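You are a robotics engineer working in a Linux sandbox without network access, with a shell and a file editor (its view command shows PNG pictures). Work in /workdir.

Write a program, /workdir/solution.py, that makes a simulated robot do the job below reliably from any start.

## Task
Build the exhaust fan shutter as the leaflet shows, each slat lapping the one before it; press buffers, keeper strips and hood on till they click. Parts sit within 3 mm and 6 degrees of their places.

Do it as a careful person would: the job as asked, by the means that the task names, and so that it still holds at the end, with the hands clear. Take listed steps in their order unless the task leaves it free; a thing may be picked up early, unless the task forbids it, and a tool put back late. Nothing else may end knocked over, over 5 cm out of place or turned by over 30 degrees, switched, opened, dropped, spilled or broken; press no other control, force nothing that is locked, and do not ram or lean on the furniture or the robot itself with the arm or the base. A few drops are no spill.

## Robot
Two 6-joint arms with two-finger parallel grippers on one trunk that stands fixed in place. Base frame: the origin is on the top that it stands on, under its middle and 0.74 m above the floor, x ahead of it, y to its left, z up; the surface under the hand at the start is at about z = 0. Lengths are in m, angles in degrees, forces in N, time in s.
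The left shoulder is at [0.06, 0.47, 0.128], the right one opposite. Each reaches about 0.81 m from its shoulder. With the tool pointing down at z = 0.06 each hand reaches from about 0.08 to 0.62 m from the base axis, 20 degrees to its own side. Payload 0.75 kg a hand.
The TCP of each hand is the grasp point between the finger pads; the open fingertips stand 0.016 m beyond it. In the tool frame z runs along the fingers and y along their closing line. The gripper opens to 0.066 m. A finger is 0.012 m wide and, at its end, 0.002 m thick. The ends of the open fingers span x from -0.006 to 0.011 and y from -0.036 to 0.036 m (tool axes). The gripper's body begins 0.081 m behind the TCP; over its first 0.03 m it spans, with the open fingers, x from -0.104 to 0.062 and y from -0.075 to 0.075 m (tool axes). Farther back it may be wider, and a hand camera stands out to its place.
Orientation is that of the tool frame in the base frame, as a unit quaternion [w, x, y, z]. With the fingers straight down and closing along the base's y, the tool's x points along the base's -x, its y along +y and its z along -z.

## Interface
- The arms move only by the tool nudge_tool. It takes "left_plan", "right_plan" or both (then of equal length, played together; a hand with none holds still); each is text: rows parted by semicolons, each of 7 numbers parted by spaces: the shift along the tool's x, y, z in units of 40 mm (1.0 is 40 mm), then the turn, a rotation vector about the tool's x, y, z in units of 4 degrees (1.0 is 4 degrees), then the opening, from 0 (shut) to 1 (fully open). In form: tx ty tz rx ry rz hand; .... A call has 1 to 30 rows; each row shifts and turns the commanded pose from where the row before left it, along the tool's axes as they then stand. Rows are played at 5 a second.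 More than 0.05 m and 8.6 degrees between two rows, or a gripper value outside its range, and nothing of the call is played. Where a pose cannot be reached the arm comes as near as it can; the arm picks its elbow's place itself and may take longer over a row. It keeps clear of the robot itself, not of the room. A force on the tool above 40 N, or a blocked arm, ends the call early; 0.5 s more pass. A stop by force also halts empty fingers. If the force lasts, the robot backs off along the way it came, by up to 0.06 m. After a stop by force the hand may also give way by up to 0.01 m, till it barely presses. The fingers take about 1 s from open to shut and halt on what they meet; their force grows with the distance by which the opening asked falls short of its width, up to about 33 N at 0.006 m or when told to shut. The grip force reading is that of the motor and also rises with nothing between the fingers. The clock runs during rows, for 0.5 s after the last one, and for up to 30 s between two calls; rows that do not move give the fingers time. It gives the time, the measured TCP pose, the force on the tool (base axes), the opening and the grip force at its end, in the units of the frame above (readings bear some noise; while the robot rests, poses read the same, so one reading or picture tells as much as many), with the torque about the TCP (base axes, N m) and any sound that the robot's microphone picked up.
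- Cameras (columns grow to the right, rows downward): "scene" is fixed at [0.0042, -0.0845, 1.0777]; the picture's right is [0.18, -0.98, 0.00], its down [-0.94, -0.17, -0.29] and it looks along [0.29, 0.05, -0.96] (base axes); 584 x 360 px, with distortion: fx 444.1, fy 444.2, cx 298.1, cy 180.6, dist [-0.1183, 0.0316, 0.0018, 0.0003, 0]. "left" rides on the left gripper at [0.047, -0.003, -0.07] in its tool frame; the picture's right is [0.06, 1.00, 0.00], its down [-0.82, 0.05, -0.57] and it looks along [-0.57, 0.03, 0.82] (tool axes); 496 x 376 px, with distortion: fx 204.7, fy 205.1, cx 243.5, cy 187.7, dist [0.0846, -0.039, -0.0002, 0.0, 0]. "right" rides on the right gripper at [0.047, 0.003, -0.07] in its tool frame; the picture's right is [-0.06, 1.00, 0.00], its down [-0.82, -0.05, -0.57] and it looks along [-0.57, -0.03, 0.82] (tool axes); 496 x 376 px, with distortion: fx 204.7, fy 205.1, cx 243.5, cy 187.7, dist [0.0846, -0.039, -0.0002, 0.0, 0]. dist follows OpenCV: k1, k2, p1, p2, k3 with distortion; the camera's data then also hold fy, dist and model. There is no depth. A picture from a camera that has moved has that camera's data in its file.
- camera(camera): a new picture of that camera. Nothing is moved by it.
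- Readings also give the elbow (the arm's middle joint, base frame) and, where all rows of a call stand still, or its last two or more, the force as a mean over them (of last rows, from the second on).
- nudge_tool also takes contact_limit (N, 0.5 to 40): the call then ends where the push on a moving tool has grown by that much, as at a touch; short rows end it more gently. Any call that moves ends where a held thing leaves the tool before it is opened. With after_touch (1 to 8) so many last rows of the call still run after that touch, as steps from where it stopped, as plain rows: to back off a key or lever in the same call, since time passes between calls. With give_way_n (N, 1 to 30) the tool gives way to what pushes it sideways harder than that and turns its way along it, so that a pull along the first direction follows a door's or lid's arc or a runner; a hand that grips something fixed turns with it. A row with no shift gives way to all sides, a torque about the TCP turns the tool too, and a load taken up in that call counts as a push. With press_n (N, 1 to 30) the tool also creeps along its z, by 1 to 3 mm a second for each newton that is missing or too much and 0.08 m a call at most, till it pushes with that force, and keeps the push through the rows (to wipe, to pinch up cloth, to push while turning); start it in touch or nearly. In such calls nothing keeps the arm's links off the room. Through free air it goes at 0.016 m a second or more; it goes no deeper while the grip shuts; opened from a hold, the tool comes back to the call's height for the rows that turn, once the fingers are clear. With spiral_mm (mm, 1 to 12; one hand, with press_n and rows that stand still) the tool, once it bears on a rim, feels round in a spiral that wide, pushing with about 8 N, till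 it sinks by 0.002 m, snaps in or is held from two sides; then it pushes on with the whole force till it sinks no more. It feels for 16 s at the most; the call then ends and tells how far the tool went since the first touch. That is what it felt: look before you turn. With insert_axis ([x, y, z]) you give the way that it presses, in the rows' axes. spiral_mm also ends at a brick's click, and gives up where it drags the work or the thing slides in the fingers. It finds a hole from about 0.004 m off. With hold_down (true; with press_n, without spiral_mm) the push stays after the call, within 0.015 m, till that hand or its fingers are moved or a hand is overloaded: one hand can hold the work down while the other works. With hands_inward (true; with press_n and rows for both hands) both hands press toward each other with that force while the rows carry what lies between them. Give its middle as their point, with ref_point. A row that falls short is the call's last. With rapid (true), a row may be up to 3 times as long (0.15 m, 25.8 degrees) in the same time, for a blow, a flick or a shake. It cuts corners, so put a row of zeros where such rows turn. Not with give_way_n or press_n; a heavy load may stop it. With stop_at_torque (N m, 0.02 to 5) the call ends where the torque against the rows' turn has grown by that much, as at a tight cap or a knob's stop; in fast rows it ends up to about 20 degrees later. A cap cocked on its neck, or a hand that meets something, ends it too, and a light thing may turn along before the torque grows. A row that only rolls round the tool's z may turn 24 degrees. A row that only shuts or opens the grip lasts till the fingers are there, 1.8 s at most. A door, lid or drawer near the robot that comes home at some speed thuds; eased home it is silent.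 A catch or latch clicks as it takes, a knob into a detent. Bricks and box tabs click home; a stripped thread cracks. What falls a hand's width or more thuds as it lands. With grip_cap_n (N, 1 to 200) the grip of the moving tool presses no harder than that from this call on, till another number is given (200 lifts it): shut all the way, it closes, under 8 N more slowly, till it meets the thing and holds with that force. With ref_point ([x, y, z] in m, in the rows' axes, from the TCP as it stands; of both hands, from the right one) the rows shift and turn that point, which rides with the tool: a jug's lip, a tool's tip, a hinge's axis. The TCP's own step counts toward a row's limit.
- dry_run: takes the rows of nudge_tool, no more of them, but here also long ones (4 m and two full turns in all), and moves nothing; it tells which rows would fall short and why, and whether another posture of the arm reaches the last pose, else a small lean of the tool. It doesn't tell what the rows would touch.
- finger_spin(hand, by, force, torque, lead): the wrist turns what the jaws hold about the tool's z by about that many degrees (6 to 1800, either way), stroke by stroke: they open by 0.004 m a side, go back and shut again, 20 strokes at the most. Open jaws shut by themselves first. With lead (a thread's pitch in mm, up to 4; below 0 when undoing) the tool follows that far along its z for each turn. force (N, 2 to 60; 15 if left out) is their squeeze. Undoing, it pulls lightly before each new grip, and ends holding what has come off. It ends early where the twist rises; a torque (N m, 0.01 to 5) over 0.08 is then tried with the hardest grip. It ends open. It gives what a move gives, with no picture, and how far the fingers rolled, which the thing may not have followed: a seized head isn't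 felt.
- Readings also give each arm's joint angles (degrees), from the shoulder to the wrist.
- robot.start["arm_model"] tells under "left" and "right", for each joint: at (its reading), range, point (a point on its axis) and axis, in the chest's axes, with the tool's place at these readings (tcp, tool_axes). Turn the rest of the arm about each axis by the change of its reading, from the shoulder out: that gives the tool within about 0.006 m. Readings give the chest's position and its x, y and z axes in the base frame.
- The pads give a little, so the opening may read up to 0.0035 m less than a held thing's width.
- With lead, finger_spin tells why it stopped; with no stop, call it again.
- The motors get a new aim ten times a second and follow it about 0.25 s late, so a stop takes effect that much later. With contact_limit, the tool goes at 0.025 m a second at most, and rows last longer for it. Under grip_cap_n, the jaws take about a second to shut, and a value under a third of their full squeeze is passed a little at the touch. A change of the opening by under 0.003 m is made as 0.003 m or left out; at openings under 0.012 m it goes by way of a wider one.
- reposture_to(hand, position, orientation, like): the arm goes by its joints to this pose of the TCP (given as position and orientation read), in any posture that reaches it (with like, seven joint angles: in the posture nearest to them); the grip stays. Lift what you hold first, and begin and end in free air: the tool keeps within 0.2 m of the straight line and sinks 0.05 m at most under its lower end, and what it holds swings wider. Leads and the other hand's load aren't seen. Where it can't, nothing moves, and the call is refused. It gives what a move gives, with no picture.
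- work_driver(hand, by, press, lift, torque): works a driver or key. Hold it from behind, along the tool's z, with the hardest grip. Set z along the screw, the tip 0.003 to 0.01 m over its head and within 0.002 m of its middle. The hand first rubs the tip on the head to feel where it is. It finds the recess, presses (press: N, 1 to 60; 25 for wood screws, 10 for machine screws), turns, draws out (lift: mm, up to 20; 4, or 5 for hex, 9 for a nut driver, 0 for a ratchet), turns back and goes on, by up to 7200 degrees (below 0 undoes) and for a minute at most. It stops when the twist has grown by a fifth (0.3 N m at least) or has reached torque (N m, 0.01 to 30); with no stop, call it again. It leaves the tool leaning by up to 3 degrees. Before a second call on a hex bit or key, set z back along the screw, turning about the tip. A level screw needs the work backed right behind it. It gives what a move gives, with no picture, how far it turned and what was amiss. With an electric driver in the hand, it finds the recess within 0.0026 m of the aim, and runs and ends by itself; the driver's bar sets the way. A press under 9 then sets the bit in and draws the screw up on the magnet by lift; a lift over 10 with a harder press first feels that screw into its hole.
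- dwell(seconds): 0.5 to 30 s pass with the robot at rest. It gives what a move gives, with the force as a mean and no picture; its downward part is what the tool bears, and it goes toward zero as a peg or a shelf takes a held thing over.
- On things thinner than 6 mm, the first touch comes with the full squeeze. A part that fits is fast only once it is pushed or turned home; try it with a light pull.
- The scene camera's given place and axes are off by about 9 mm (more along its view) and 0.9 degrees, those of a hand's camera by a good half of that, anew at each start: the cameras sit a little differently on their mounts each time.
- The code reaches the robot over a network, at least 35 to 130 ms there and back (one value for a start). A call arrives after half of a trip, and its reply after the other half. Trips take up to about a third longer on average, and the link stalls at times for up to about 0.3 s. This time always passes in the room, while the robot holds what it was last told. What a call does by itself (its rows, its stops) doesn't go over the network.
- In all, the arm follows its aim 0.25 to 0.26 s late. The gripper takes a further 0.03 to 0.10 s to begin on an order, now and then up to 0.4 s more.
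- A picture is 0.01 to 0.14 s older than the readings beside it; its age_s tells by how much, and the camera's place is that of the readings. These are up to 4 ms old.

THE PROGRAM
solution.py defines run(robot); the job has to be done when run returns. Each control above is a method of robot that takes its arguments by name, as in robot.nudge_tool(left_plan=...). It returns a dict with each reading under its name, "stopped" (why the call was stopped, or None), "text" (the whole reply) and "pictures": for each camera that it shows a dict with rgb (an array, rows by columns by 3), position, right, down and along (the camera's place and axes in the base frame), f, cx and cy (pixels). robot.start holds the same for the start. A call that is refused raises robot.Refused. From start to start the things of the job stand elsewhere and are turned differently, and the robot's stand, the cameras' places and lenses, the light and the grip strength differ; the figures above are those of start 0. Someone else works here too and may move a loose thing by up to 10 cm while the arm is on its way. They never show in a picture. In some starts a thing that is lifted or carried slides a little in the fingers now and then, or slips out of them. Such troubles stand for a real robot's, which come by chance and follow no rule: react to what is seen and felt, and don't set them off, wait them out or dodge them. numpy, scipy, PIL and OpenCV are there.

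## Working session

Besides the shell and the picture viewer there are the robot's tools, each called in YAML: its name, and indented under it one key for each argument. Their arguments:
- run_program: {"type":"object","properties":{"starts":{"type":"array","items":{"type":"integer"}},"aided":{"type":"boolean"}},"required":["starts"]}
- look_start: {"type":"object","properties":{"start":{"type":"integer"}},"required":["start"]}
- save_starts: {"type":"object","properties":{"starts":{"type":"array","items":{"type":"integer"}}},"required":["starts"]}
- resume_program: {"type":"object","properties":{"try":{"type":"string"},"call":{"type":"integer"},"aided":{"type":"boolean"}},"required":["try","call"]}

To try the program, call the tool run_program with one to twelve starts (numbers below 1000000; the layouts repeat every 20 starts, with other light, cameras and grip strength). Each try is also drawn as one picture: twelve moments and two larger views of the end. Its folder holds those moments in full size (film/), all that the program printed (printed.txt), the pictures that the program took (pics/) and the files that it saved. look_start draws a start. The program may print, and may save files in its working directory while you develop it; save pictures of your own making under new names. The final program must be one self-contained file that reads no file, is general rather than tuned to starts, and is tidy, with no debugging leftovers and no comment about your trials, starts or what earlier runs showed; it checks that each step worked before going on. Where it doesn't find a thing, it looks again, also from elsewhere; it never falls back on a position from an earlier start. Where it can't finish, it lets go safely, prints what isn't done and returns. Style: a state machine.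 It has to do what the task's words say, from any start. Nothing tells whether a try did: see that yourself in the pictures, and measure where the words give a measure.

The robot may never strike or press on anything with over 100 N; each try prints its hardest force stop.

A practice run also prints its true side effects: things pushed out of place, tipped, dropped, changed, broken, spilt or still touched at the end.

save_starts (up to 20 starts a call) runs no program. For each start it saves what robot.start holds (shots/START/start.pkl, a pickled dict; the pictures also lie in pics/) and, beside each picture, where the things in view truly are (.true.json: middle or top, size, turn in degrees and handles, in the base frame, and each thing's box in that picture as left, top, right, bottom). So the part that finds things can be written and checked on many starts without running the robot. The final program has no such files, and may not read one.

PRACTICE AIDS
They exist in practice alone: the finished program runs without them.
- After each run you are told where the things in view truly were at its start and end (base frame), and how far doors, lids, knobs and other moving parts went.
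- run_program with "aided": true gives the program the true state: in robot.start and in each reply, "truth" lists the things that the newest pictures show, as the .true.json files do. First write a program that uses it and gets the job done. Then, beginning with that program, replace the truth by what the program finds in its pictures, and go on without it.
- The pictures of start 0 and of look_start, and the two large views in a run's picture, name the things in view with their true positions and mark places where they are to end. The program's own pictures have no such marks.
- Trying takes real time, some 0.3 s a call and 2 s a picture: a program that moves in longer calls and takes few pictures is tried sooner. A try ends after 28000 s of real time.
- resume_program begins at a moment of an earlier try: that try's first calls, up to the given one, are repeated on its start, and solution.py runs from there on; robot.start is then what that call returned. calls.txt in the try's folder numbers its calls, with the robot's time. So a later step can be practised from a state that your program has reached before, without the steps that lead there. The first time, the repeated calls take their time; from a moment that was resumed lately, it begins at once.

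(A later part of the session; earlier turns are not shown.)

```bash
cd /workdir; cat src/parts.py src/hand.py
```

```text
from src.world import *

# The parts, in mm. Each has x along its length and z up; the frame has y from the sill to the head.
POCKETS = -46.3 + 28.1 * np.arange(5)
WALL_TOP = 34
BOARD_TOP = 9 * MM


def frame_solids():
    solids = [box(-70.1, 70.1, -96, -70.2, 1.5, 19, "pale"), box(-70.1, 70.1, 74.1, 96, 1.5, WALL_TOP, "pale")]
    for s in (-1, 1):
        solids += [box(82.2 * s, 90.1 * s, -96, 96, 1.5, WALL_TOP, "pale"), box(90.1 * s, 106 * s, -96, 96, 1.5, 3.9, "pale"),
                   box(70.1 * s, 82.2 * s, -96, 96, 1.5, 25.7, "pale"), box(63.4 * s, 70.1 * s, -70.2, 74.1, 1.5, 3.6, "pale")]
        starts = [[(y + 4.9, WALL_TOP), (y + 3, 29.7), (y + 3, 25.7)] for y in np.r_[-99, POCKETS]]
        ends = [[(y - 3, 25.7), (y - 3, 29.7), (y - 4.9, WALL_TOP)] for y in POCKETS] + [[(96, 25.7), (96, WALL_TOP)]]
        solids += [prism(0, 70.1 * s, 82.2 * s, a + b, "pale") for a, b in zip(starts, ends)]
        solids += [rod(2, WALL_TOP, 43.2, x * s, y, 2.65, "pale") for x, y in ((81, -80.1), (81, 80.1), (45, 86.1))]
        solids += [rod(2, 19, 26.3, 40 * s, -79.3, 2.3, "pale")] + [rod(2, 3.9, 4, 98.1 * s, y, 2.8, "black") for y in (-80, 80)]
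    return solids


def rectangle(y0, y1, z0, z1):
    return [(0, y, z) for y in (y0, y1) for z in (z0, z1)]


def placed(x, y, z, R=None):
    return pose(R, np.array([x, y, z]) * MM)


def handle(section, offsets, clear, R=np.eye(3)):
    """Where a part can be gripped: its cross-section, how far from its middle, and how far the fingertips stay off its foot."""
    return SimpleNamespace(section=np.array(section) @ R.T * MM, axis=R[:, 0], offsets=np.array(offsets) * MM, clear=clear * MM)


class Kind:
    """A kind of part.

    rests: the ways in which it can lie, each with how unusual that is; wobble: by how many degrees it may lie off a rest
    (roll, pitch); twins: turns that change nothing about it; ends: its points that have to meet the frame; entry: the
    height over its seat at which they first can; pegs: the places on its top that are pressed; pins: its black points."""

    def __init__(self, name, solids, spacing, handles, rests, wobble, twins, ends, entry=0, pegs=(), pins=()):
        self.name, self.solids, self.shape, self.handles = name, solids, Shape(solids, spacing), handles
        self.rests, self.wobble, self.twins, self.entry = rests, wobble, [pose(R) for R in twins], entry * MM
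        self.ends, self.pegs, self.pins = (np.reshape(points, (-1, 3)) * MM for points in (ends, pegs, pins))
        low, high = self.shape.corners.min(0), self.shape.corners.max(0)
        self.middle, self.size = (low + high) / 2, high - low
        self.corners = np.array(list(itertools.product(*zip(low, high))))


def rolls(*ways):
    return [(turn(Z, yaw) @ turn(X, roll), odd) for roll, odd in ways for yaw in (0, 180)]


SAME = [np.eye(3)]
HALF_TURN = [np.eye(3), turn(Z, 180)]
FRAME = Kind(
    "frame", frame_solids(), 4.0,
    handles=[handle(rectangle(74.1, 96, 0, WALL_TOP), [0, 20, -20], 11)]
    + [handle(rectangle(70.1, 90.1, 0, WALL_TOP), [0], 11, turn(Z, yaw)) for yaw in (-90, 90)],
    rests=[(turn(Z, yaw), 0) for yaw in (0, 90, 180, 270)], wobble=(1.5, 1.5), twins=SAME, ends=[(0, 90, 0), (0, -90, 0)])
SCREEN = Kind(
    "insect screen",
    [box(61 * s, 68.6 * s, -70.7, 70.7, 0, 4, "green") for s in (-1, 1)] + [box(-61, 61, 63 * s, 70.7 * s, 0, 4, "green") for s in (-1, 1)]
    + [box(-61, 61, -5.85, 5.85, 3.5, 16, "green"), box(-61, 61, -63, 63, 3, 3.5, "mesh")], 4.0,
    handles=[handle(rectangle(-6, 6, 4, 16), [18], 2.5)],
    rests=[(turn(Z, yaw), 0) for yaw in (0, 90)], wobble=(4, 4), twins=HALF_TURN, ends=[(68, 70, 0), (-68, -70, 0)], entry=30)
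BUFFER_BODY = rod(2, 0, 12, 0, 0, 6, "red", 16)
BUFFER = Kind(
    "buffer", [BUFFER_BODY], 1.5,
    handles=[handle(BUFFER_BODY.corners / MM @ R, [0], clear, R)
             for R, clear in [(turn(Z, yaw), 3) for yaw in range(0, 180, 30)] + [(turn(Y, 90), 1.5)]],
    rests=[(np.eye(3), 0)] + [(turn(Z, yaw) @ turn(Y, 90), 0.02) for yaw in range(0, 180, 45)], wobble=(0.5, 0.5),
    twins=[turn(Z, yaw) for yaw in range(0, 360, 30)], ends=[(0, 0, 0)], entry=7.5, pegs=[(0, 0, 12)])
SLAT = Kind(
    "slat", [box(-68.7, 68.7, -18.4, 16.4, -3.1, -1.3, "pale"), box(-68.7, 68.7, -18.4, -16.9, -1.3, 7, "pale"),
             rod(0, -68.7, 68.7, 15.4, -4.3, 2.95, "grey")] + [rod(0, 68.7 * s, 80.5 * s, 15.4, -4.3, 2.25, "black") for s in (-1, 1)], 3.0,
    handles=[handle([(0, -18.4, -3.1), (0, 15.4, -7.3), (0, 18.4, -4.3), (0, -18.4, 7)], [28, 36, 20], 2.2)],
    rests=rolls((0, 0), (165, 0.15)), wobble=(6, 4), twins=SAME, ends=[(80, 15.4, -4.3), (-80, 15.4, -4.3)], entry=7,
    pins=[(75, 15.4, -4.3), (-75, 15.4, -4.3)])
KEEPER = Kind(
    "keeper strip", [box(-88, 88, -8.95, 8.95, 0, 12, "dark")] + [rod(2, 12, 12.1, 80.2 * s, 0, 3.6, "black") for s in (-1, 1)], 3.0,
    handles=[handle(rectangle(-9, 9, 0, 12), [38, 46, 18, 10], 3)],
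    rests=[(np.eye(3), 0)] + rolls((90, 0.1)), wobble=(5, 4), twins=HALF_TURN, ends=[(80, 0, 0), (-80, 0, 0)], entry=9,
    pegs=[(72, 0, 12), (-72, 0, 12)])
HOOD = Kind(
    "hood", [box(-69, 69, -9, 9, 0, 9.8, "pale"), box(-69, 69, 5.75, 8.9, 9.8, 22.9, "pale"),
             prism(0, -69, 69, [(8.9, 22.9), (1.4, 36), (-1.75, 36), (5.75, 22.9)], "pale")]
    + [rod(2, z, z + 0.1, 45 * s, 0, 3.45, "black") for s in (-1, 1) for z in (-0.1, 9.8)], 3.0,
    handles=[handle([(0, y, z) for y, z in ((-9, 0), (9, 0), (8.9, 22.9), (1.4, 36), (-1.75, 36), (-9, 9.8))], [24, 34, 14, 46], 3)],
    rests=rolls((0, 0), (90, 0), (116, 0), (-102, 0.05)), wobble=(8, 4), twins=SAME, ends=[(45, 0, 0), (-45, 0, 0)], entry=9,
    pegs=[(45, 0, 36), (-45, 0, 36)])


def slat_pose(pocket, height, roll):
    return placed(0, pocket, height, turn(X, -roll)) @ placed(0, -15.4, 4.3)


def seat(kind, T, release=None):
    """A part's place in the frame's axes, and the pose at which the fingers let go of it."""
    return SimpleNamespace(kind=kind, T=T, release=T if release is None else release)


# In the leaflet's order.
SEATS = ([seat(SCREEN, placed(0, 1.95, 3.8))] + [seat(BUFFER, placed(x, -79.3, 19)) for x in (40, -40)]
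         + [seat(SLAT, slat_pose(y, 28, 4), slat_pose(y, 30.5, 6)) for y in POCKETS]
         + [seat(KEEPER, placed(x, 0, WALL_TOP, turn(Z, 90))) for x in (81, -81)] + [seat(HOOD, placed(0, 86.1, WALL_TOP))])
from src.parts import *

# The joints stick until their command leads them by this much; the shoulder's share grows with its load.
DEAD_BAND = np.radians([0.14, 0.135, 0.42, 0.18, 0.22, 0.15])
STIFFNESS = np.array([340.0, 340, 340, 110, 110, 110])
JOINT_NOISE = np.radians([0.06, 0.1, 0.12, 0.1, 0.12, 0.12])
WAIST_LIMIT = np.radians(75)
FINGERTIPS = np.array([[0.004, 0, TIP]])


class Trouble(Exception):
    """A step did not go as it should."""


def finger_points(opening):
    """Points on the fingers, in the tool's axes."""
    rings = [(16, (-1, 4, 9), (0, 2.3)), (11, (-2.8, 10), (0.5, 4.3)), (6, (-4.5, 11), (1, 6.3)), (-4, (-8, 13), (2, 10.4)),
             (-14, (-12, 15), (3, 14.4)), (-35, (-20, 21), (23,))]
    return np.array([(x, side * (y + opening / 2 / MM), z) for z, xs, ys in rings for x in xs for y in ys for side in (-1, 1)]) * MM


# Points on the gripper's body and its camera, in the tool's axes.
BODY_POINTS = np.array([(x, y, z) for x in (-104, -20, 62) for y in range(-75, 76, 25) for z in (-81, -130)]
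                       + [(66, y, -62) for y in (-22, 22)] + [(x, y, -52) for x in (-28, 32) for y in (-55, 55)]
                       + [(x, y, -220) for x in (-45, 45) for y in (-45, 45)]) * MM


class Hand(Body):
    """One arm: moves its fingers to true poses, in spite of the friction in its joints."""

    def __init__(self, robot, side):
        super().__init__(robot.start, side)
        self.robot, self.reply = robot, robot.start
        self.q = self.joints(self.reply, self.read_pose(self.reply))
        self.command, self.sent, self.band = self.q.copy(), self.q.copy(), DEAD_BAND.copy()
        self.opening = FULL_OPENING
        self.clicks = 0
        self.mirror = np.array([1, np.sign(self.shoulder[1]), 1])
        self.find_fingers(self.reply["pictures"][side])
        self.blank = self.view(self.reply["pictures"][side], self.reply)

    @property
    def T(self):
        return self.tool(self.q)

    @property
    def width(self):
        return self.reply[self.side + "_gripper_width"]

    @property
    def force(self):
        return np.array(self.reply[self.side + "_wrist_force"])

    @property
    def shoulder(self):
        return self.chain.points[1]

    def look(self):
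        return self.view(self.robot.camera(camera=self.side)["pictures"][self.side], self.reply)

    def joints_for(self, T, near=None):
        """The readings at which the fingers are truly at T, or None if that is not well within reach."""
        base, hand = self.ends(self.errors)
        goal = inv(base) @ T @ inv(hand)
        wrist = goal[:3, 3] - 0.2 * goal[:3, 2] - self.shoulder
        if np.linalg.norm(wrist) > 0.594 or np.linalg.norm(wrist[:2]) < 0.1:
            return None
        q = near
        if near is None:
            q, home = self.chain.zero.copy(), self.chain.points[4] - self.shoulder
            q[0] += (np.arctan2(wrist[1], wrist[0]) - np.arctan2(home[1], home[0])) * self.chain.axes[0, 2]
            now, _, axes = self.chain.links(q)
            q[5] += rotvec(goal[:3, :3] @ now[:3, :3].T) @ axes[5]
        q = self.chain.inverse(goal, q)
        if q is None:
            return None
        q = q - self.offsets(q, self.errors)
        if near is None:
            q[5] = (q[5] + np.pi) % (2 * np.pi) - np.pi
        low, high = self.chain.range.T
        return q if np.all((q > low + 0.04) & (q < high - 0.04)) and abs(q[0]) < WAIST_LIMIT else None

    def strain(self, *poses):
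        """How awkward some poses are for the arm: 0 if all are easy, infinite if one is out of reach."""
        worst = 0
        for T in poses:
            q = self.joints_for(T)
            if q is None:
                return np.inf
            degrees = np.abs(np.degrees(q))
            worst = max(worst, ramp(degrees[0], 68, 75) + ramp(degrees[2], 40, 10) + ramp(degrees[4], 35, 15) + ramp(degrees[5], 150, 173))
        return worst

    def path(self, q, T, step):
        """Joint angles along the straight way from q to T, eased at both ends."""
        end = self.joints_for(T)
        if end is None:
            raise Trouble("a pose is out of reach")
        start = self.tool(q)
        count = max(np.linalg.norm(T[:3, 3] - start[:3, 3]) / step, np.abs(end - q).max() / np.radians(9) * min(2, 0.035 / step))
        count = int(count * 1.15) + 2
        pace = np.minimum(np.minimum(np.arange(count) + 1, count - np.arange(count)), 3)
        way, near = [], q
        for share in np.cumsum(pace) / pace.sum():
            blend = q + (end - q) * share
            near = self.joints_for(pose(self.tool(blend)[:3, :3], start[:3, 3] + (T[:3, 3] - start[:3, 3]) * share), near)
            way.append(blend if near is None else near)
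            near = way[-1]
        return way

    def way(self, poses, step=0.035):
        way = []
        for T in poses:
            if T is poses[-1] or np.abs(gap(T, self.tool(way[-1] if way else self.q))).max() > 2 * MM:
                way += self.path(way[-1] if way else self.q, T, step)
        return way

    def bands(self, q):
        load = abs(self.chain.weight_torque(q)[1])
        return self.band * (1, max(load, 2), 1, 1, 1, 1)

    def play(self, commands, **options):
        """Sends joint commands as rows."""
        rows, aim = [], self.chain.forward(self.command)
        for command in commands:
            whole = gap(self.chain.forward(command), aim)
            count = int(max(np.linalg.norm(whole[:3]) / 0.048, np.linalg.norm(whole[3:]) / np.radians(8.4))) + 1
            for _ in range(count):
                local = both(aim[:3, :3].T) @ whole / count
                rows.append(np.r_[local[:3] / 0.04, np.degrees(local[3:]) / 4, self.opening / FULL_OPENING])
                aim = nudged(aim, whole / count)
        self.command = self.sent = commands[-1]
        for first in range(0, len(rows), 30):
            plan = "; ".join(" ".join(f"{value:.6f}" for value in row) for row in rows[first:first + 30])
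            self.reply = self.robot.nudge_tool(**{self.side + "_plan": plan}, **options)
            self.q = self.joints(self.reply, self.read_pose(self.reply))
            self.clicks += sum(line.count("snap") + line.count("click") for line in self.reply["text"].splitlines() if "heard" in line)
            if self.reply["stopped"] or "out of reach" in self.reply["text"]:
                self.command = self.q.copy()
                raise Trouble(f"the {self.side} arm was stopped: {self.reply['stopped'] or 'out of reach'}")

    def follow(self, way, free=True, **options):
        """Leads the joints along a way. In free air, what they then lag by corrects the model of their friction."""
        commands, command, reached, sense = [], self.command, self.q, np.zeros(6)
        before, slack = self.q, self.command - self.q
        for q in way:
            moves = np.abs(q - reached) > np.radians(0.04)
            sense = np.where(moves, np.sign(q - reached), sense)
            command, reached = np.where(moves, q + sense * self.bands(q), command), np.where(moves, q, reached)
            commands.append(command)
        self.play(commands, **options)
        if free:
            short = (reached - self.q) * sense
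            stuck = (sense != 0) & (np.abs(self.q - before) < np.radians(0.04))
            self.command = self.command - sense * np.where(stuck, short + np.radians(0.03), 0.7 * short)
            reverse = (slack * sense < -0.5 * self.bands(self.q)) & (np.abs(way[-1] - before).max() < np.radians(4))
            self.band = np.clip(self.band * (1 + 0.15 * reverse * short / self.bands(self.q)), 0.6 * DEAD_BAND, 1.5 * DEAD_BAND)

    def move(self, *poses, step=0.035, **options):
        self.follow(self.way(poses, step), **options)

    def settle(self, T, points, tolerance, tries=8):
        """Creeps to T until some points of the tool are within (level, upright) mm of where T puts them."""
        scale = np.tile(1 / (np.array(tolerance)[[0, 0, 1]] * MM), len(points))
        for _ in range(tries):
            now = self.T
            miss = (apply(T, points) - apply(now, points)).ravel() * scale
            lean = gap(T, now)[3:] / np.radians(1.5)
            if np.abs(miss).max() < 1 and np.abs(lean).max() < 1:
                return True
            J = self.chain.jacobian(self.q)
            J = np.vstack([np.vstack([J[:3] - skew(p) @ J[3:] for p in points @ now[:3, :3].T]) * scale[:, None], J[3:] / np.radians(1.5)])
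            miss, best = np.r_[miss, lean], None
            lead = (self.command - self.q) / self.bands(self.q)
            for chosen in itertools.product((0, 1), repeat=6):
                chosen = np.array(chosen, bool)
                step = np.linalg.solve((J * chosen).T @ (J * chosen) + np.eye(6) * 1e3, (J * chosen).T @ miss)
                noise = JOINT_NOISE * chosen * (1.5 - 0.5 * np.clip(lead * np.sign(step), -1, 1))
                cost = ((J @ step - miss) ** 2).sum() + 0.3 * ((J * noise) ** 2).sum()
                if np.abs(step).max() > np.radians(0.05) and (best is None or cost < best[0]):
                    best = cost, step
            if best is None:
                break
            self.follow([self.q + best[1]] * 2)
        return False

    def lower(self, T, points, level, stride=3 * MM):
        """Creeps down to T, holding some points of the tool on their lines. Returns by how much it was kept short."""
        free, stalls, lead = self.force[2], 0, 0
        short = (apply(self.T, points) - apply(T, points))[:, 2].mean()
        for _ in range(int(short / stride) + 6):
            if short < 0.7 * MM:
                break
            self.settle(raised(T, max(0, short - stride)), points, (level, 0.6), 1)
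            before, short = short, (apply(self.T, points) - apply(T, points))[:, 2].mean()
            stalls = stalls + 1 if before - short < 0.3 * min(before, stride) else 0
            lead = lead + self.sent - self.command if stalls else 0
            note("      lower", short * 1e3, gap(self.T, T) * np.repeat([1e3, 57.3], 3), "F", self.force)  #DEV
            if self.force[2] - free > (9, 5, 2, -np.inf)[stalls]:
                break
        self.command = self.command + lead
        return short

    def push(self, force, rows=4):
        """Bears with a force (base axes) on what the tool touches."""
        goal = self.q + self.chain.jacobian(self.q)[:3].T @ force / STIFFNESS
        self.play([self.command + (goal - self.command) * min(1, (k + 1) / (rows - 1)) for k in range(rows)])

    def grip(self, opening, **options):
        self.opening = float(np.clip(opening, 0, FULL_OPENING))
        self.play([self.command] * 3, **options)
```

```bash
cd /workdir; cat src/seek.py src/scene.py src/plan.py
```

```text
from src.hand import *

TABLE = np.array([[0.05, -0.64], [0.70, 0.64]])
UNSEEN = 0.25


def grid(low, high, cell):
    return np.stack(np.meshgrid(*(np.arange(a, b, cell) for a, b in zip(low, high)), indexing="ij"), -1)


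def tint_at(view, tint, spots, level, blur=0.0):
    """A tint as the view shows it at some spots of a level, and which of them it shows at all."""
    points = np.concatenate([spots, np.full(spots.shape[:-1] + (1,), level)], -1)
    camera = view.camera
    pixels = view.project(apply(inv(camera), points))
    steep = np.linalg.norm(spots - camera[:2, 3], axis=-1) < 1.5 * (camera[2, 3] - level)
    return view.read(view.tint(tint, blur), pixels), view.shows(pixels) & steep


def templates(shape, cell):
    """For each yaw, a filter that answers to the shape's tint within its outline from above, and to none around it."""
    middle = (shape.corners.min(0) + shape.corners.max(0)) / 2
    half = int((np.linalg.norm(np.ptp(shape.corners, axis=0)[:2]) / 2 + 0.02) / cell)
    spots = grid([-half, -half], [half + 1, half + 1], 1) * cell + middle[:2]
    met = shape.cast(5 * Z, np.c_[spots.reshape(-1, 2), np.full(spots[..., 0].size, -5)])[1]
    inside = (shape.tints[met] == shape.tint).reshape(spots.shape[:2])
    away = cv2.distanceTransform((~inside).astype(np.uint8), cv2.DIST_L2, 3) * cell
    around = (away > 0.004) & (away < 0.018)
    kernel = (inside / inside.sum() - around / around.sum()).astype(np.float32)
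    return [(yaw, cv2.warpAffine(kernel, cv2.getRotationMatrix2D((half, half), yaw, 1), kernel.shape))
            for yaw in (np.arange(0, 180, 6.0) if half * cell > 0.04 else [0.0])]


def leads(view, kind, near=None):
    """Spots at which a view has something of a kind's tint and outline, the likeliest first."""
    cell, level = (2 * MM if kind is BUFFER else 3 * MM), 0.007 + kind.size[2] / 2
    spots = grid(*(TABLE if near is None else (near[:2] - 0.24, near[:2] + 0.24)), cell)
    tint, seen = tint_at(view, kind.shape.tint, spots, level)
    tint = np.where(seen, tint, UNSEEN).astype(np.float32)
    yaws, kernels = zip(*templates(kind.shape, cell))
    scores = np.array([cv2.GaussianBlur(cv2.filter2D(tint, -1, kernel), (0, 0), 0.8) for kernel in kernels])
    best, found = scores.max(0), []
    if near is not None:
        best[np.linalg.norm(spots - near[:2], axis=2) > 0.12] = 0
    while len(found) < 8 and best.max() > 0.27:
        at = np.unravel_index(best.argmax(), best.shape)
        lead = SimpleNamespace(kind=kind, score=best[at], point=np.r_[spots[at], level], yaw=yaws[scores[:, at[0], at[1]].argmax()])
        local = (spots - spots[at]) @ turn(Z, lead.yaw)[:2, :2]
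        best[np.all(np.abs(local) < kind.size[:2] * (0.75, 0.5) + 0.006, 2)] = 0
        found.append(lead)
    return found


def worth(fit):
    """How well a fit explains its picture: about 0.9 where it is the right one."""
    return 0 if fit is None else (2 * fit.match + fit.weakest + fit.colour - 0.01 * fit.strain ** 2) / 4


def merit(view, kind, fit):
    """A fit's worth, less something if the part's pins are not where it puts them."""
    if fit is None:
        return 0
    pixels = view.project(apply(fit.T, kind.pins))
    black = view.read(view.tint("black"), pixels)[view.shows(pixels)]
    return worth(fit) - 0.15 * np.sum(1 - black) / max(len(black), 1)


def resting(kind, R, middle, shift):
    """The place of a part that lies about as R turns it, with its middle known to `shift` mm."""
    if kind is FRAME:
        return Place(pose(R, middle * (1, 1, 0)), spread(shift, 0.2, 0.05, 4))
    doubt = spread(shift, shift, 1, 15 if kind is BUFFER else 4)
    across = unit(np.cross(Z, R[:, 0] + 1e-3 * R[:, 2]))
    axes = np.c_[np.cross(across, Z), across]
    doubt[3:, 3:] += axes @ np.diag(np.radians(kind.wobble) ** 2) @ axes.T
    return Place(pose(R, middle - R @ kind.middle), doubt)


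def try_rest(world, view, kind, point, R, blockers):
    """Fits a kind, turned by R, at the point of a lead."""
    camera = view.camera
    ray = (point - camera[:3, 3]) / (camera[2, 3] - point[2])
    middle = point + ray * (point[2] - (kind is not FRAME) * 0.007 - np.ptp(kind.shape.corners @ R[2]) / 2)
    T, cov = world.expect(view, resting(kind, R, middle, 1))
    ray = camera[:3, :3].T @ ray
    sideways = 1.5 * MM if kind is BUFFER else 4 * MM
    cov = block_diag(sideways ** 2 * np.eye(3) + (9 * MM) ** 2 * np.outer(ray, ray), cov[3:, 3:])
    return view.fit(kind.shape, T, cov, blockers)


def hollowness(view, T, end):
    """How much darker than its rim the middle of one end face of a buffer at T is."""
    around = np.linspace(0, 2 * np.pi, 12, endpoint=False)
    rings = np.array([np.c_[r * np.cos(around), r * np.sin(around), np.full(12, 6 + 6 * end)] for r in (1.0, 4.2)]) * MM
    middle, rim = np.median(view.read(view.image, view.project(apply(T, rings)))[..., 0], 1)
    return np.log((rim + 8) / (middle + 8))
from src.seek import *

CELL = 2.5 * MM
MAT_TOP = 1.5 * MM
CLUTTER_TOP = 0.022
LEAFLET_LEAN = 0.4
FRAME_BULK = Shape([box(-109, 109, -99, 99, 0, 6, ""), box(-93, 93, -99, 99, 0, 44, "")])
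# The camera's pole and the arms' own feet: x, y, radius and height.
POSTS = np.array([(0, 0, 0.06, 1.0), (0.06, 0.47, 0.075, 0.2), (0.06, -0.47, 0.075, 0.2)])


class Scene:
    """What is known of the table: the frame with the parts seated in it, the bare ground and the leaflet."""

    def __init__(self, world):
        self.world, self.frame, self.seated, self.assembly = world, None, [], FRAME.shape
        self.spots = grid(*TABLE, CELL)
        self.mat, self.board, self.paper = np.zeros((3,) + self.spots.shape[:2], np.float32)
        self.leaflet_foot = np.full(self.spots.shape[1], 9.0)

    def add_seated(self, kind, T):
        self.seated.append((kind, T))
        self.assembly = Shape(FRAME.solids + [moved(solid, at) for part, at in self.seated for solid in part.solids])

    def over_frame(self, points, margin=0.0):
        if self.frame is None:
            return np.zeros(points.shape[:-1], bool)
        local = (points[..., :2] - self.frame.T[:2, 3]) @ self.frame.T[:2, :2]
        return np.all(np.abs(local) < FRAME.size[:2] / 2 + margin, -1)

    def chart(self, view):
        """Notes where a view shows bare mat, bare board and paper. What earlier views showed there fades."""
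        for layer, tint, level in ((self.mat, "mat", MAT_TOP), (self.board, "wood", BOARD_TOP), (self.paper, "pale", 0)):
            found, seen = tint_at(view, tint, self.spots, level)
            if self.frame:
                near = seen & self.over_frame(self.spots, 0.07)
                eye, *spots = apply(inv(self.frame.T), np.vstack([view.camera[:3, 3], np.insert(self.spots[near], 2, level, 1)]))
                seen[near] = FRAME_BULK.cast(eye, np.reshape(spots, (-1, 3)) - eye)[0] > 1
            layer[seen] = np.maximum(0.7 * layer, found)[seen]
            layer[self.over_frame(self.spots, 3 * MM)] = tint == "mat"

    def chart_anew(self, views):
        for layer in (self.mat, self.board, self.paper):
            layer[:] = 0
        for view in views:
            self.chart(view)
        sheet = cv2.blur(self.paper * (np.maximum(self.mat, self.board) < 0.5), (9, 9)) > 0.35
        sheet = cv2.morphologyEx(sheet.astype(np.uint8), cv2.MORPH_CLOSE, np.ones((9, 9)))
        sheet = cv2.morphologyEx(sheet, cv2.MORPH_OPEN, np.ones((33, 49)))
        self.leaflet_foot = minimum_filter1d(np.where(sheet.any(0), self.spots[sheet.argmax(0), 0, 0], 9), 9)

    def cells(self, points):
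        return tuple(np.clip(np.round((points[:, :2] - TABLE[0]) / CELL).astype(int), 0, np.array(self.mat.shape) - 1).T)

    def ground(self, points):
        """The height of what lies under some points, the frame left aside."""
        mat, board = (ramp(layer[self.cells(points)], 0.15, 0.45) for layer in (self.mat, self.board))
        return board * BOARD_TOP + (1 - board) * (1 - mat) * CLUTTER_TOP

    def elbow_room(self, points):
        """How far points stay from the tall things."""
        leaflet = self.leaflet_foot[self.cells(points)[1]] + LEAFLET_LEAN * points[:, 2] - points[:, 0] - 0.01
        posts = np.maximum(np.linalg.norm(points[:, None, :2] - POSTS[:, :2], axis=2) - POSTS[:, 2], points[:, 2:] - POSTS[:, 3])
        return np.minimum(leaflet, posts.min(1))

    def room(self, points):
        """How far points stay from everything."""
        room = points[:, 2] - self.ground(points)
        near = self.over_frame(points, 0.01)
        if near.any():
            built = self.assembly.clearance(apply(inv(self.frame.T), points[near]))
            room[near] = np.minimum(room[near], np.maximum(built, points[near, 2] - FRAME.size[2] - 0.03))
        return np.minimum(room, self.elbow_room(points))

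    def blockers(self, view):
        return [(self.assembly, inv(view.camera) @ self.frame.T)] if self.frame else []

    def is_loose(self, lead):
        """Whether a lead can be anything but the frame or a part that is seated in it."""
        if lead.kind is FRAME or not self.over_frame(lead.point):
            return True
        seats = [(self.frame.T @ T)[:2, 3] for kind, T in self.seated if kind is lead.kind]
        return lead.kind.shape.tint != "pale" and all(np.linalg.norm(lead.point[:2] - seat) > 0.025 for seat in seats)

    def sight(self, view, kind, place, blockers, least=0.68):
        """Looks for a thing at its place in a view, and learns from it. Tells whether it was there."""
        T, cov = self.world.expect(view, place)
        fit = view.fit(kind.shape, T, 2 * cov, blockers)
        note("  sight", kind.name, view, kind, fit, T)  #DEV
        if worth(fit) > least:
            self.world.add(view, place, fit)
        return worth(fit) > least

    def sight_frame(self, view, blockers=()):
        """Finds the frame in a view, close by or a little way off."""
        for shift in (0, 8, 20):
            place = Place(self.frame.T, spread(shift, 0.2, 0.05, shift / 2)) if shift else self.frame
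            frame = inv(view.camera) @ place.T
            if self.sight(view, FRAME, place, [(kind.shape, frame @ T) for kind, T in self.seated] + list(blockers), 0.68 + 0.003 * shift):
                self.frame = place
                return True
        return False

    def touch_frame(self):
        """The frame has been touched and may have crept."""
        self.frame = Place(pose(turn(Z, heading(self.frame.T)), self.frame.T[:3, 3] * (1, 1, 0)), spread(2, 0.2, 0.05, 1))
from src.scene import *

CRUISING_HEIGHT = 0.075
FRAME_HOME = np.array([0.275, 0.045, 180])
LEANS = (0, 10, -10, 20, -20, 28, -28, 35, -40)
PAD_GIVE = 1.1 * MM


def cheapest(options, extra):
    """Of some (cost, item), the one that costs least with extra(item) added, which is dear to reckon."""
    best = np.inf, None
    for cost, item in sorted(options, key=lambda option: option[0]):
        if cost >= best[0]:
            break
        best = min(best, (cost + extra(item), item), key=lambda option: option[0])
    return best


def tilt(T):
    return angle(T[:3, 2], Z)


def slant(T):
    return angle(T[:3, 2], -Z)


class Grasp:
    """A way to grip a part from above, with the fingers closing level and the camera looking along the handle."""

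    def __init__(self, handle, way, offset, lean):
        self.handle, self.way, self.offset, self.lean = handle, way, offset, lean

    def at(self, P):
        """The tool's pose for a part at P, and the part's width between the fingers."""
        axis = self.way * P[:3, :3] @ self.handle.axis
        across = unit(np.cross(-Z, axis))
        R = np.c_[np.cross(across, -Z), across, -Z] @ turn(Y, self.lean)
        section = apply(P, self.handle.section) + self.offset * axis
        side, height = section @ across, section[:, 2]
        widest = min(height[side > side.max() - 2.5 * MM].max(), height[side < side.min() + 2.5 * MM].max())
        tips = min(height.min() + self.handle.clear, widest - 1.5 * MM) + 5 * MM * abs(R[2, 0])
        touch = section.mean(0) + across * ((side.max() + side.min()) / 2 - side.mean())
        touch[2] = min(touch[2], tips + 6 * MM)
        return pose(R, touch + R[:, 2] * (tips - touch[2]) / R[2, 2] - R @ FINGERTIPS[0]), np.ptp(side)


def grasps(kind, P):
    """The grasps of a part at P, each with its cost."""
    return [(abs(lean) / 15 + 0.25 * rank + 1.5 * (kind is FRAME and handle is not kind.handles[0]), Grasp(handle, way, offset, lean))
            for handle in kind.handles if abs(P[2, :3] @ handle.axis) < 0.45
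            for way in (1, -1) for rank, offset in enumerate(handle.offsets) for lean in LEANS[:9 if kind is BUFFER else 7]]


def squared(kind, held):
    """A part's pose in the tool once the pads have turned it flat against them, if it is nearly so."""
    facing = held[:3, np.abs(held[1, :3]).argmax()]
    facing = facing * np.sign(facing[1])
    if kind is BUFFER or angle(facing, Y) > 18:
        return held
    pads = pose(p=FINGERTIPS[0] - 3 * MM * Z)
    return pads @ pose(rot(np.cross(facing, Y))) @ inv(pads) @ held


def unrest(kind, P):
    """How far a part that is let go at P is from standing: 0 if it stands, 4 if it will lie, 8 on its head."""
    if kind is not BUFFER:
        return min(angle(P[2, :3], R[2]) / 10 + 4 * (R[2, 2] < 0.9) for R, _ in kind.rests)
    return min(abs(tilt(P) - rest) / 12 + rest / 22.5 + 9 * (abs(tilt(P) - rest) > 28) for rest in (0, 90, 180))


class Planner:
    """Chooses the poses of the hands."""

    def __init__(self, scene, hands):
        self.scene, self.hands, self.failed = scene, hands, []

    def effort(self, hand, T, opening, margin=0.0):
        """The cost of a pose: for an awkward posture, for coming near things, and for having failed before."""
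        cost = hand.strain(T)
        if cost == np.inf:
            return cost
        fingers = margin + 1 * MM - self.scene.room(apply(T, finger_points(opening)))
        body = margin + 8 * MM - self.scene.room(apply(T, BODY_POINTS))
        again = sum(4 * np.exp(-np.sum((gap(T, other) / np.repeat([0.012, 0.3], 3)) ** 2)) for other in self.failed)
        return cost + np.clip(fingers, 0, 6 * MM).sum() / (10 * MM) + max(body.max(), 0) / (3 * MM) + again

    def vantage(self, hand, corners, azimuth, dip=22):
        """A pose from which a hand's camera sees some corners, looking about that way and `dip` degrees off straight down."""
        def stand(option):
            swing, tip, aim, roll, distance = option
            R = turn(Z, azimuth + swing) @ turn(X, roll) @ DOWN @ turn(Y, aim - dip - tip)
            return pose(R, corners.mean(0) - R @ (turn(Y, -aim) @ Z * distance + hand.mount[:3, 3]))

        def extra(option):
            T = stand(option)
            hidden = 12 * np.mean(~hand.blank.shows(hand.blank.project(apply(inv(T @ hand.mount), corners))))
            return hidden + self.effort(hand, T, FULL_OPENING, 0.025)

        options = itertools.product((0, 20, -20, 45, -45, 90, -90, 180), (0, 15, -15), (18, 27), (0, 20, -20), np.arange(0.13, 0.29, 0.03))
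        cost, best = cheapest([(abs(o[0]) / 40 + abs(o[1]) / 15 + abs(o[3]) / 15 + o[4] / 0.07, o) for o in options], extra)
        note("  vantage", hand.side, cost, best)  #DEV
        if cost > 14:
            raise Trouble("there is no place to look from")
        return stand(best)

    def route(self, hand, T, load):
        """The joint angles of a way to T that stays high and clear of the tall things, with some points of a load."""
        points = np.vstack([BODY_POINTS, finger_points(FULL_OPENING), load])
        first, last = (raised(P, max(0, CRUISING_HEIGHT - apply(P, points)[:, 2].min())) for P in (hand.T, T))
        wanted = min(0.025, *(self.scene.elbow_room(apply(P, points)).min() - 2 * MM for P in (hand.T, T)))
        hubs = [(x, P[1, 3], max(first[2, 3], last[2, 3]) + lift) for lift in (0, 0.05) for x in (0.28, 0.22, 0.34) for P in (last, first)]
        best = -np.inf, None
        for stops in [[]] + [[pose(P[:3, :3], hub) for P in (first, last)] for hub in hubs]:
            stops = [P for P in [first] + stops + [last] if hand.joints_for(P) is not None]
            way = hand.way(stops + [T])
            room = min(self.scene.elbow_room(apply(hand.tool(q), points)).min() for q in way)
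            best = max(best, (room, way), key=lambda option: option[0])
            if room > wanted:
                break
        return best[1]

    def frame_sites(self):
        """The best few places for the frame, each with its cost: on bare mat, where both hands reach all of it."""
        footprint = np.insert(grid(-FRAME.size[:2] / 2 - 0.008, FRAME.size[:2] / 2 + 0.012, 0.008).reshape(-1, 2), 2, 0, 1)
        sites = []
        for shift in itertools.product(np.arange(-30, 41, 10) * MM, np.arange(-30, 41, 5) * MM, (0, -6, 6)):
            x, y, yaw = FRAME_HOME + shift
            site = pose(turn(Z, yaw), (x, y, 0))
            sites.append((self.remoteness(site) + 60 * np.mean(self.scene.ground(apply(site, footprint)) > 4 * MM), site))
        return sorted(sites, key=lambda site: site[0])[:6]

    @staticmethod
    def remoteness(T):
        """How far a frame at T is from where the hands reach it best; up to 1 is near enough."""
        return np.linalg.norm(np.r_[T[:2, 3] - FRAME_HOME[:2], wrap(heading(T) - FRAME_HOME[2])] / (0.025, 0.018, 12))

    def delivery(self, hand, held, width, goals):
        """The cheapest of some (cost, pose) to which a hand can bring a part."""
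        options = [(cost + 0.1 * max(0, slant(P @ inv(held)) - 22), P) for cost, P in goals if slant(P @ inv(held)) < 38]
        return cheapest(options, lambda P: self.effort(hand, P @ inv(held), width + 3 * MM) + hand.strain(raised(P, 0.05) @ inv(held)))

    @staticmethod
    def detour(kind, held):
        """The cost of a grip that cannot deliver: the part has to be handed over or set down first."""
        if kind is not BUFFER and slant(held) > 60:
            return 8 + 4 * ramp(abs(held[0, 3]), 0.045, 0.02)
        return 12 + min(unrest(kind, pose(DOWN @ turn(Y, lean)) @ held) for lean in LEANS)

    def pick(self, kind, P, goals):
        """The hand, grasp and opening with which to pick up a part at P."""
        sunk = max(0, np.median(self.scene.ground(apply(P, 1.6 * kind.corners))).clip(0, BOARD_TOP) * (kind is BUFFER)
                   - apply(P, kind.shape.corners)[:, 2].min())

        def extra(option):
            hand, grasp, spare = option
            T, width = grasp.at(P)
            cost = self.effort(hand, raised(T, sunk), width + spare) + hand.strain(raised(T, 0.05))
            if cost == np.inf:
                return cost
            held = squared(kind, inv(T) @ P)
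            return cost + min(self.delivery(hand, held, width, goals)[0], self.detour(kind, held))

        options = [(cost + narrow, (hand, grasp, spare)) for cost, grasp in grasps(kind, P) for hand in self.hands
                   for narrow, spare in ((0, 0.013), (0.8, 0.007))]
        cost, best = cheapest(options, extra)
        if best is None:
            raise Trouble(f"the {kind.name} is out of reach")
        note("  pick", best[0].side, cost, best[1].way, best[1].offset, best[1].lean, best[2], "sunk", sunk)  #DEV
        return best

    def parking(self, hand, kind, held, width, helper):
        """A pose in which to set a part down on bare ground, upright if it can be, where `helper` reaches it."""
        span = kind.size[:2] / 2 + (0.03 if kind is BUFFER else 0.012)
        footprint = np.insert(grid(-span, span + 1e-3, span / np.ceil(span / 0.008)).reshape(-1, 2), 2, 0, 1)
        points = np.vstack([apply(held, kind.shape.corners), finger_points(width)])
        stances = [(unrest(kind, pose(R) @ held), R) for lean in LEANS for roll in (0, 6, -6) for R in [DOWN @ turn(X, roll) @ turn(Y, lean)]]
        stances = sorted(stances, key=lambda stance: stance[0])[:3]
        options = []
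        for spot in grid((0.14, -0.42), (0.47, 0.43), 0.025).reshape(-1, 2):
            away = np.linalg.norm(spot - hand.T[:2, 3]) / 0.2 + 8 * ramp(np.linalg.norm(spot - helper.shoulder[:2]), 0.48, 0.66)
            for yaw in range(0, 360, 30):
                under = apply(pose(turn(Z, yaw), np.r_[spot, 0]), footprint)
                heights = self.scene.ground(under)
                level = min(np.median(heights), BOARD_TOP)
                rough = 30 * np.mean((np.abs(heights - level) > 3 * MM) | self.scene.over_frame(under))
                for cost, R in stances:
                    R = turn(Z, yaw) @ R
                    T = pose(R, np.r_[spot - (R @ apply(held, kind.middle))[:2], level - (points @ R[2]).min()])
                    options.append((cost + away + rough, T))
        cost, T = cheapest(options, lambda T: self.effort(hand, raised(T, 1 * MM), width + 0.008) + hand.strain(raised(T, 0.05)))
        note("  parking", cost, T)  #DEV
        if T is None:
            raise Trouble(f"there is nowhere to set the {kind.name} down")
        return T

    def poke(self, hand, point, along):
        """A pose in which the shut fingertips touch a point, lying across a part that runs `along` that heading."""
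        options = []
        for yaw, lean, roll in itertools.product((90, -90, 45, -45, 135, -135), (0, 8, -8, 16, -16, 24, -24), (0, 10, -10)):
            R = turn(Z, along + yaw) @ DOWN @ turn(Y, lean) @ turn(X, roll)
            options.append((abs(abs(yaw) - 90) / 45 + abs(lean) / 8 + abs(roll) / 8, pose(R, point - R @ (FINGERTIPS[0] - np.sign(lean) * 3 * MM * X))))
        T = cheapest(options, lambda T: self.effort(hand, raised(T, 4 * MM), 0) + hand.strain(raised(T, 0.04)))[1]
        if T is None:
            raise Trouble("a peg is out of reach")
        return T

    def meeting(self, giver, held, taker, kind, goals):
        """Where the giver is to hold out a part, and the taker's pose in the part's axes."""
        fingers = apply(inv(held), finger_points(0.04))
        takes = []
        for cost, grasp in grasps(kind, np.eye(4)):
            G, width = grasp.at(np.eye(4))
            apart = np.linalg.norm(apply(G, finger_points(width + 0.014))[:, None] - fingers, axis=2).min()
            takes.append((cost + 8 * ramp(apart, 0.035, 0.01) + min(self.delivery(taker, inv(G), width, goals)[0], 10), G))
        options = []
        for cost, G in sorted(takes, key=lambda take: take[0])[:4]:
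            down = unit(G[:3, 2] + held[2, :3])
            across = unit(np.cross(down, X))
            level = np.c_[np.cross(across, down), across, down].T
            for x, y, yaw, roll in itertools.product((0.25, 0.32), (-0.16, -0.08, 0, 0.08, 0.16), range(0, 360, 20), (0, 12, -12)):
                P = pose(turn(Z, yaw) @ turn(X, roll) @ DOWN @ level, (x, y, 0.13))
                if (P @ G)[1, 2] * taker.shoulder[1] < -0.6 * np.linalg.norm((P @ G)[:2, 2]) * abs(taker.shoulder[1]):
                    options.append((cost + abs(roll) / 12 + abs(wrap(2 * yaw)) / 80 + 1.0 * self.scene.over_frame(P[:3, 3]), (P, G)))

        def extra(option):
            P, G = option
            return (self.effort(giver, P @ inv(held), FULL_OPENING) + giver.strain(P @ inv(held) @ pose(p=-0.07 * Z))
                    + self.effort(taker, P @ G, FULL_OPENING) + taker.strain(P @ G @ pose(p=-0.09 * Z)))

        cost, best = cheapest(options, extra)
        note("  meeting", cost, best)  #DEV
        if best is None:
            raise Trouble("the hands cannot meet")
        return best
```

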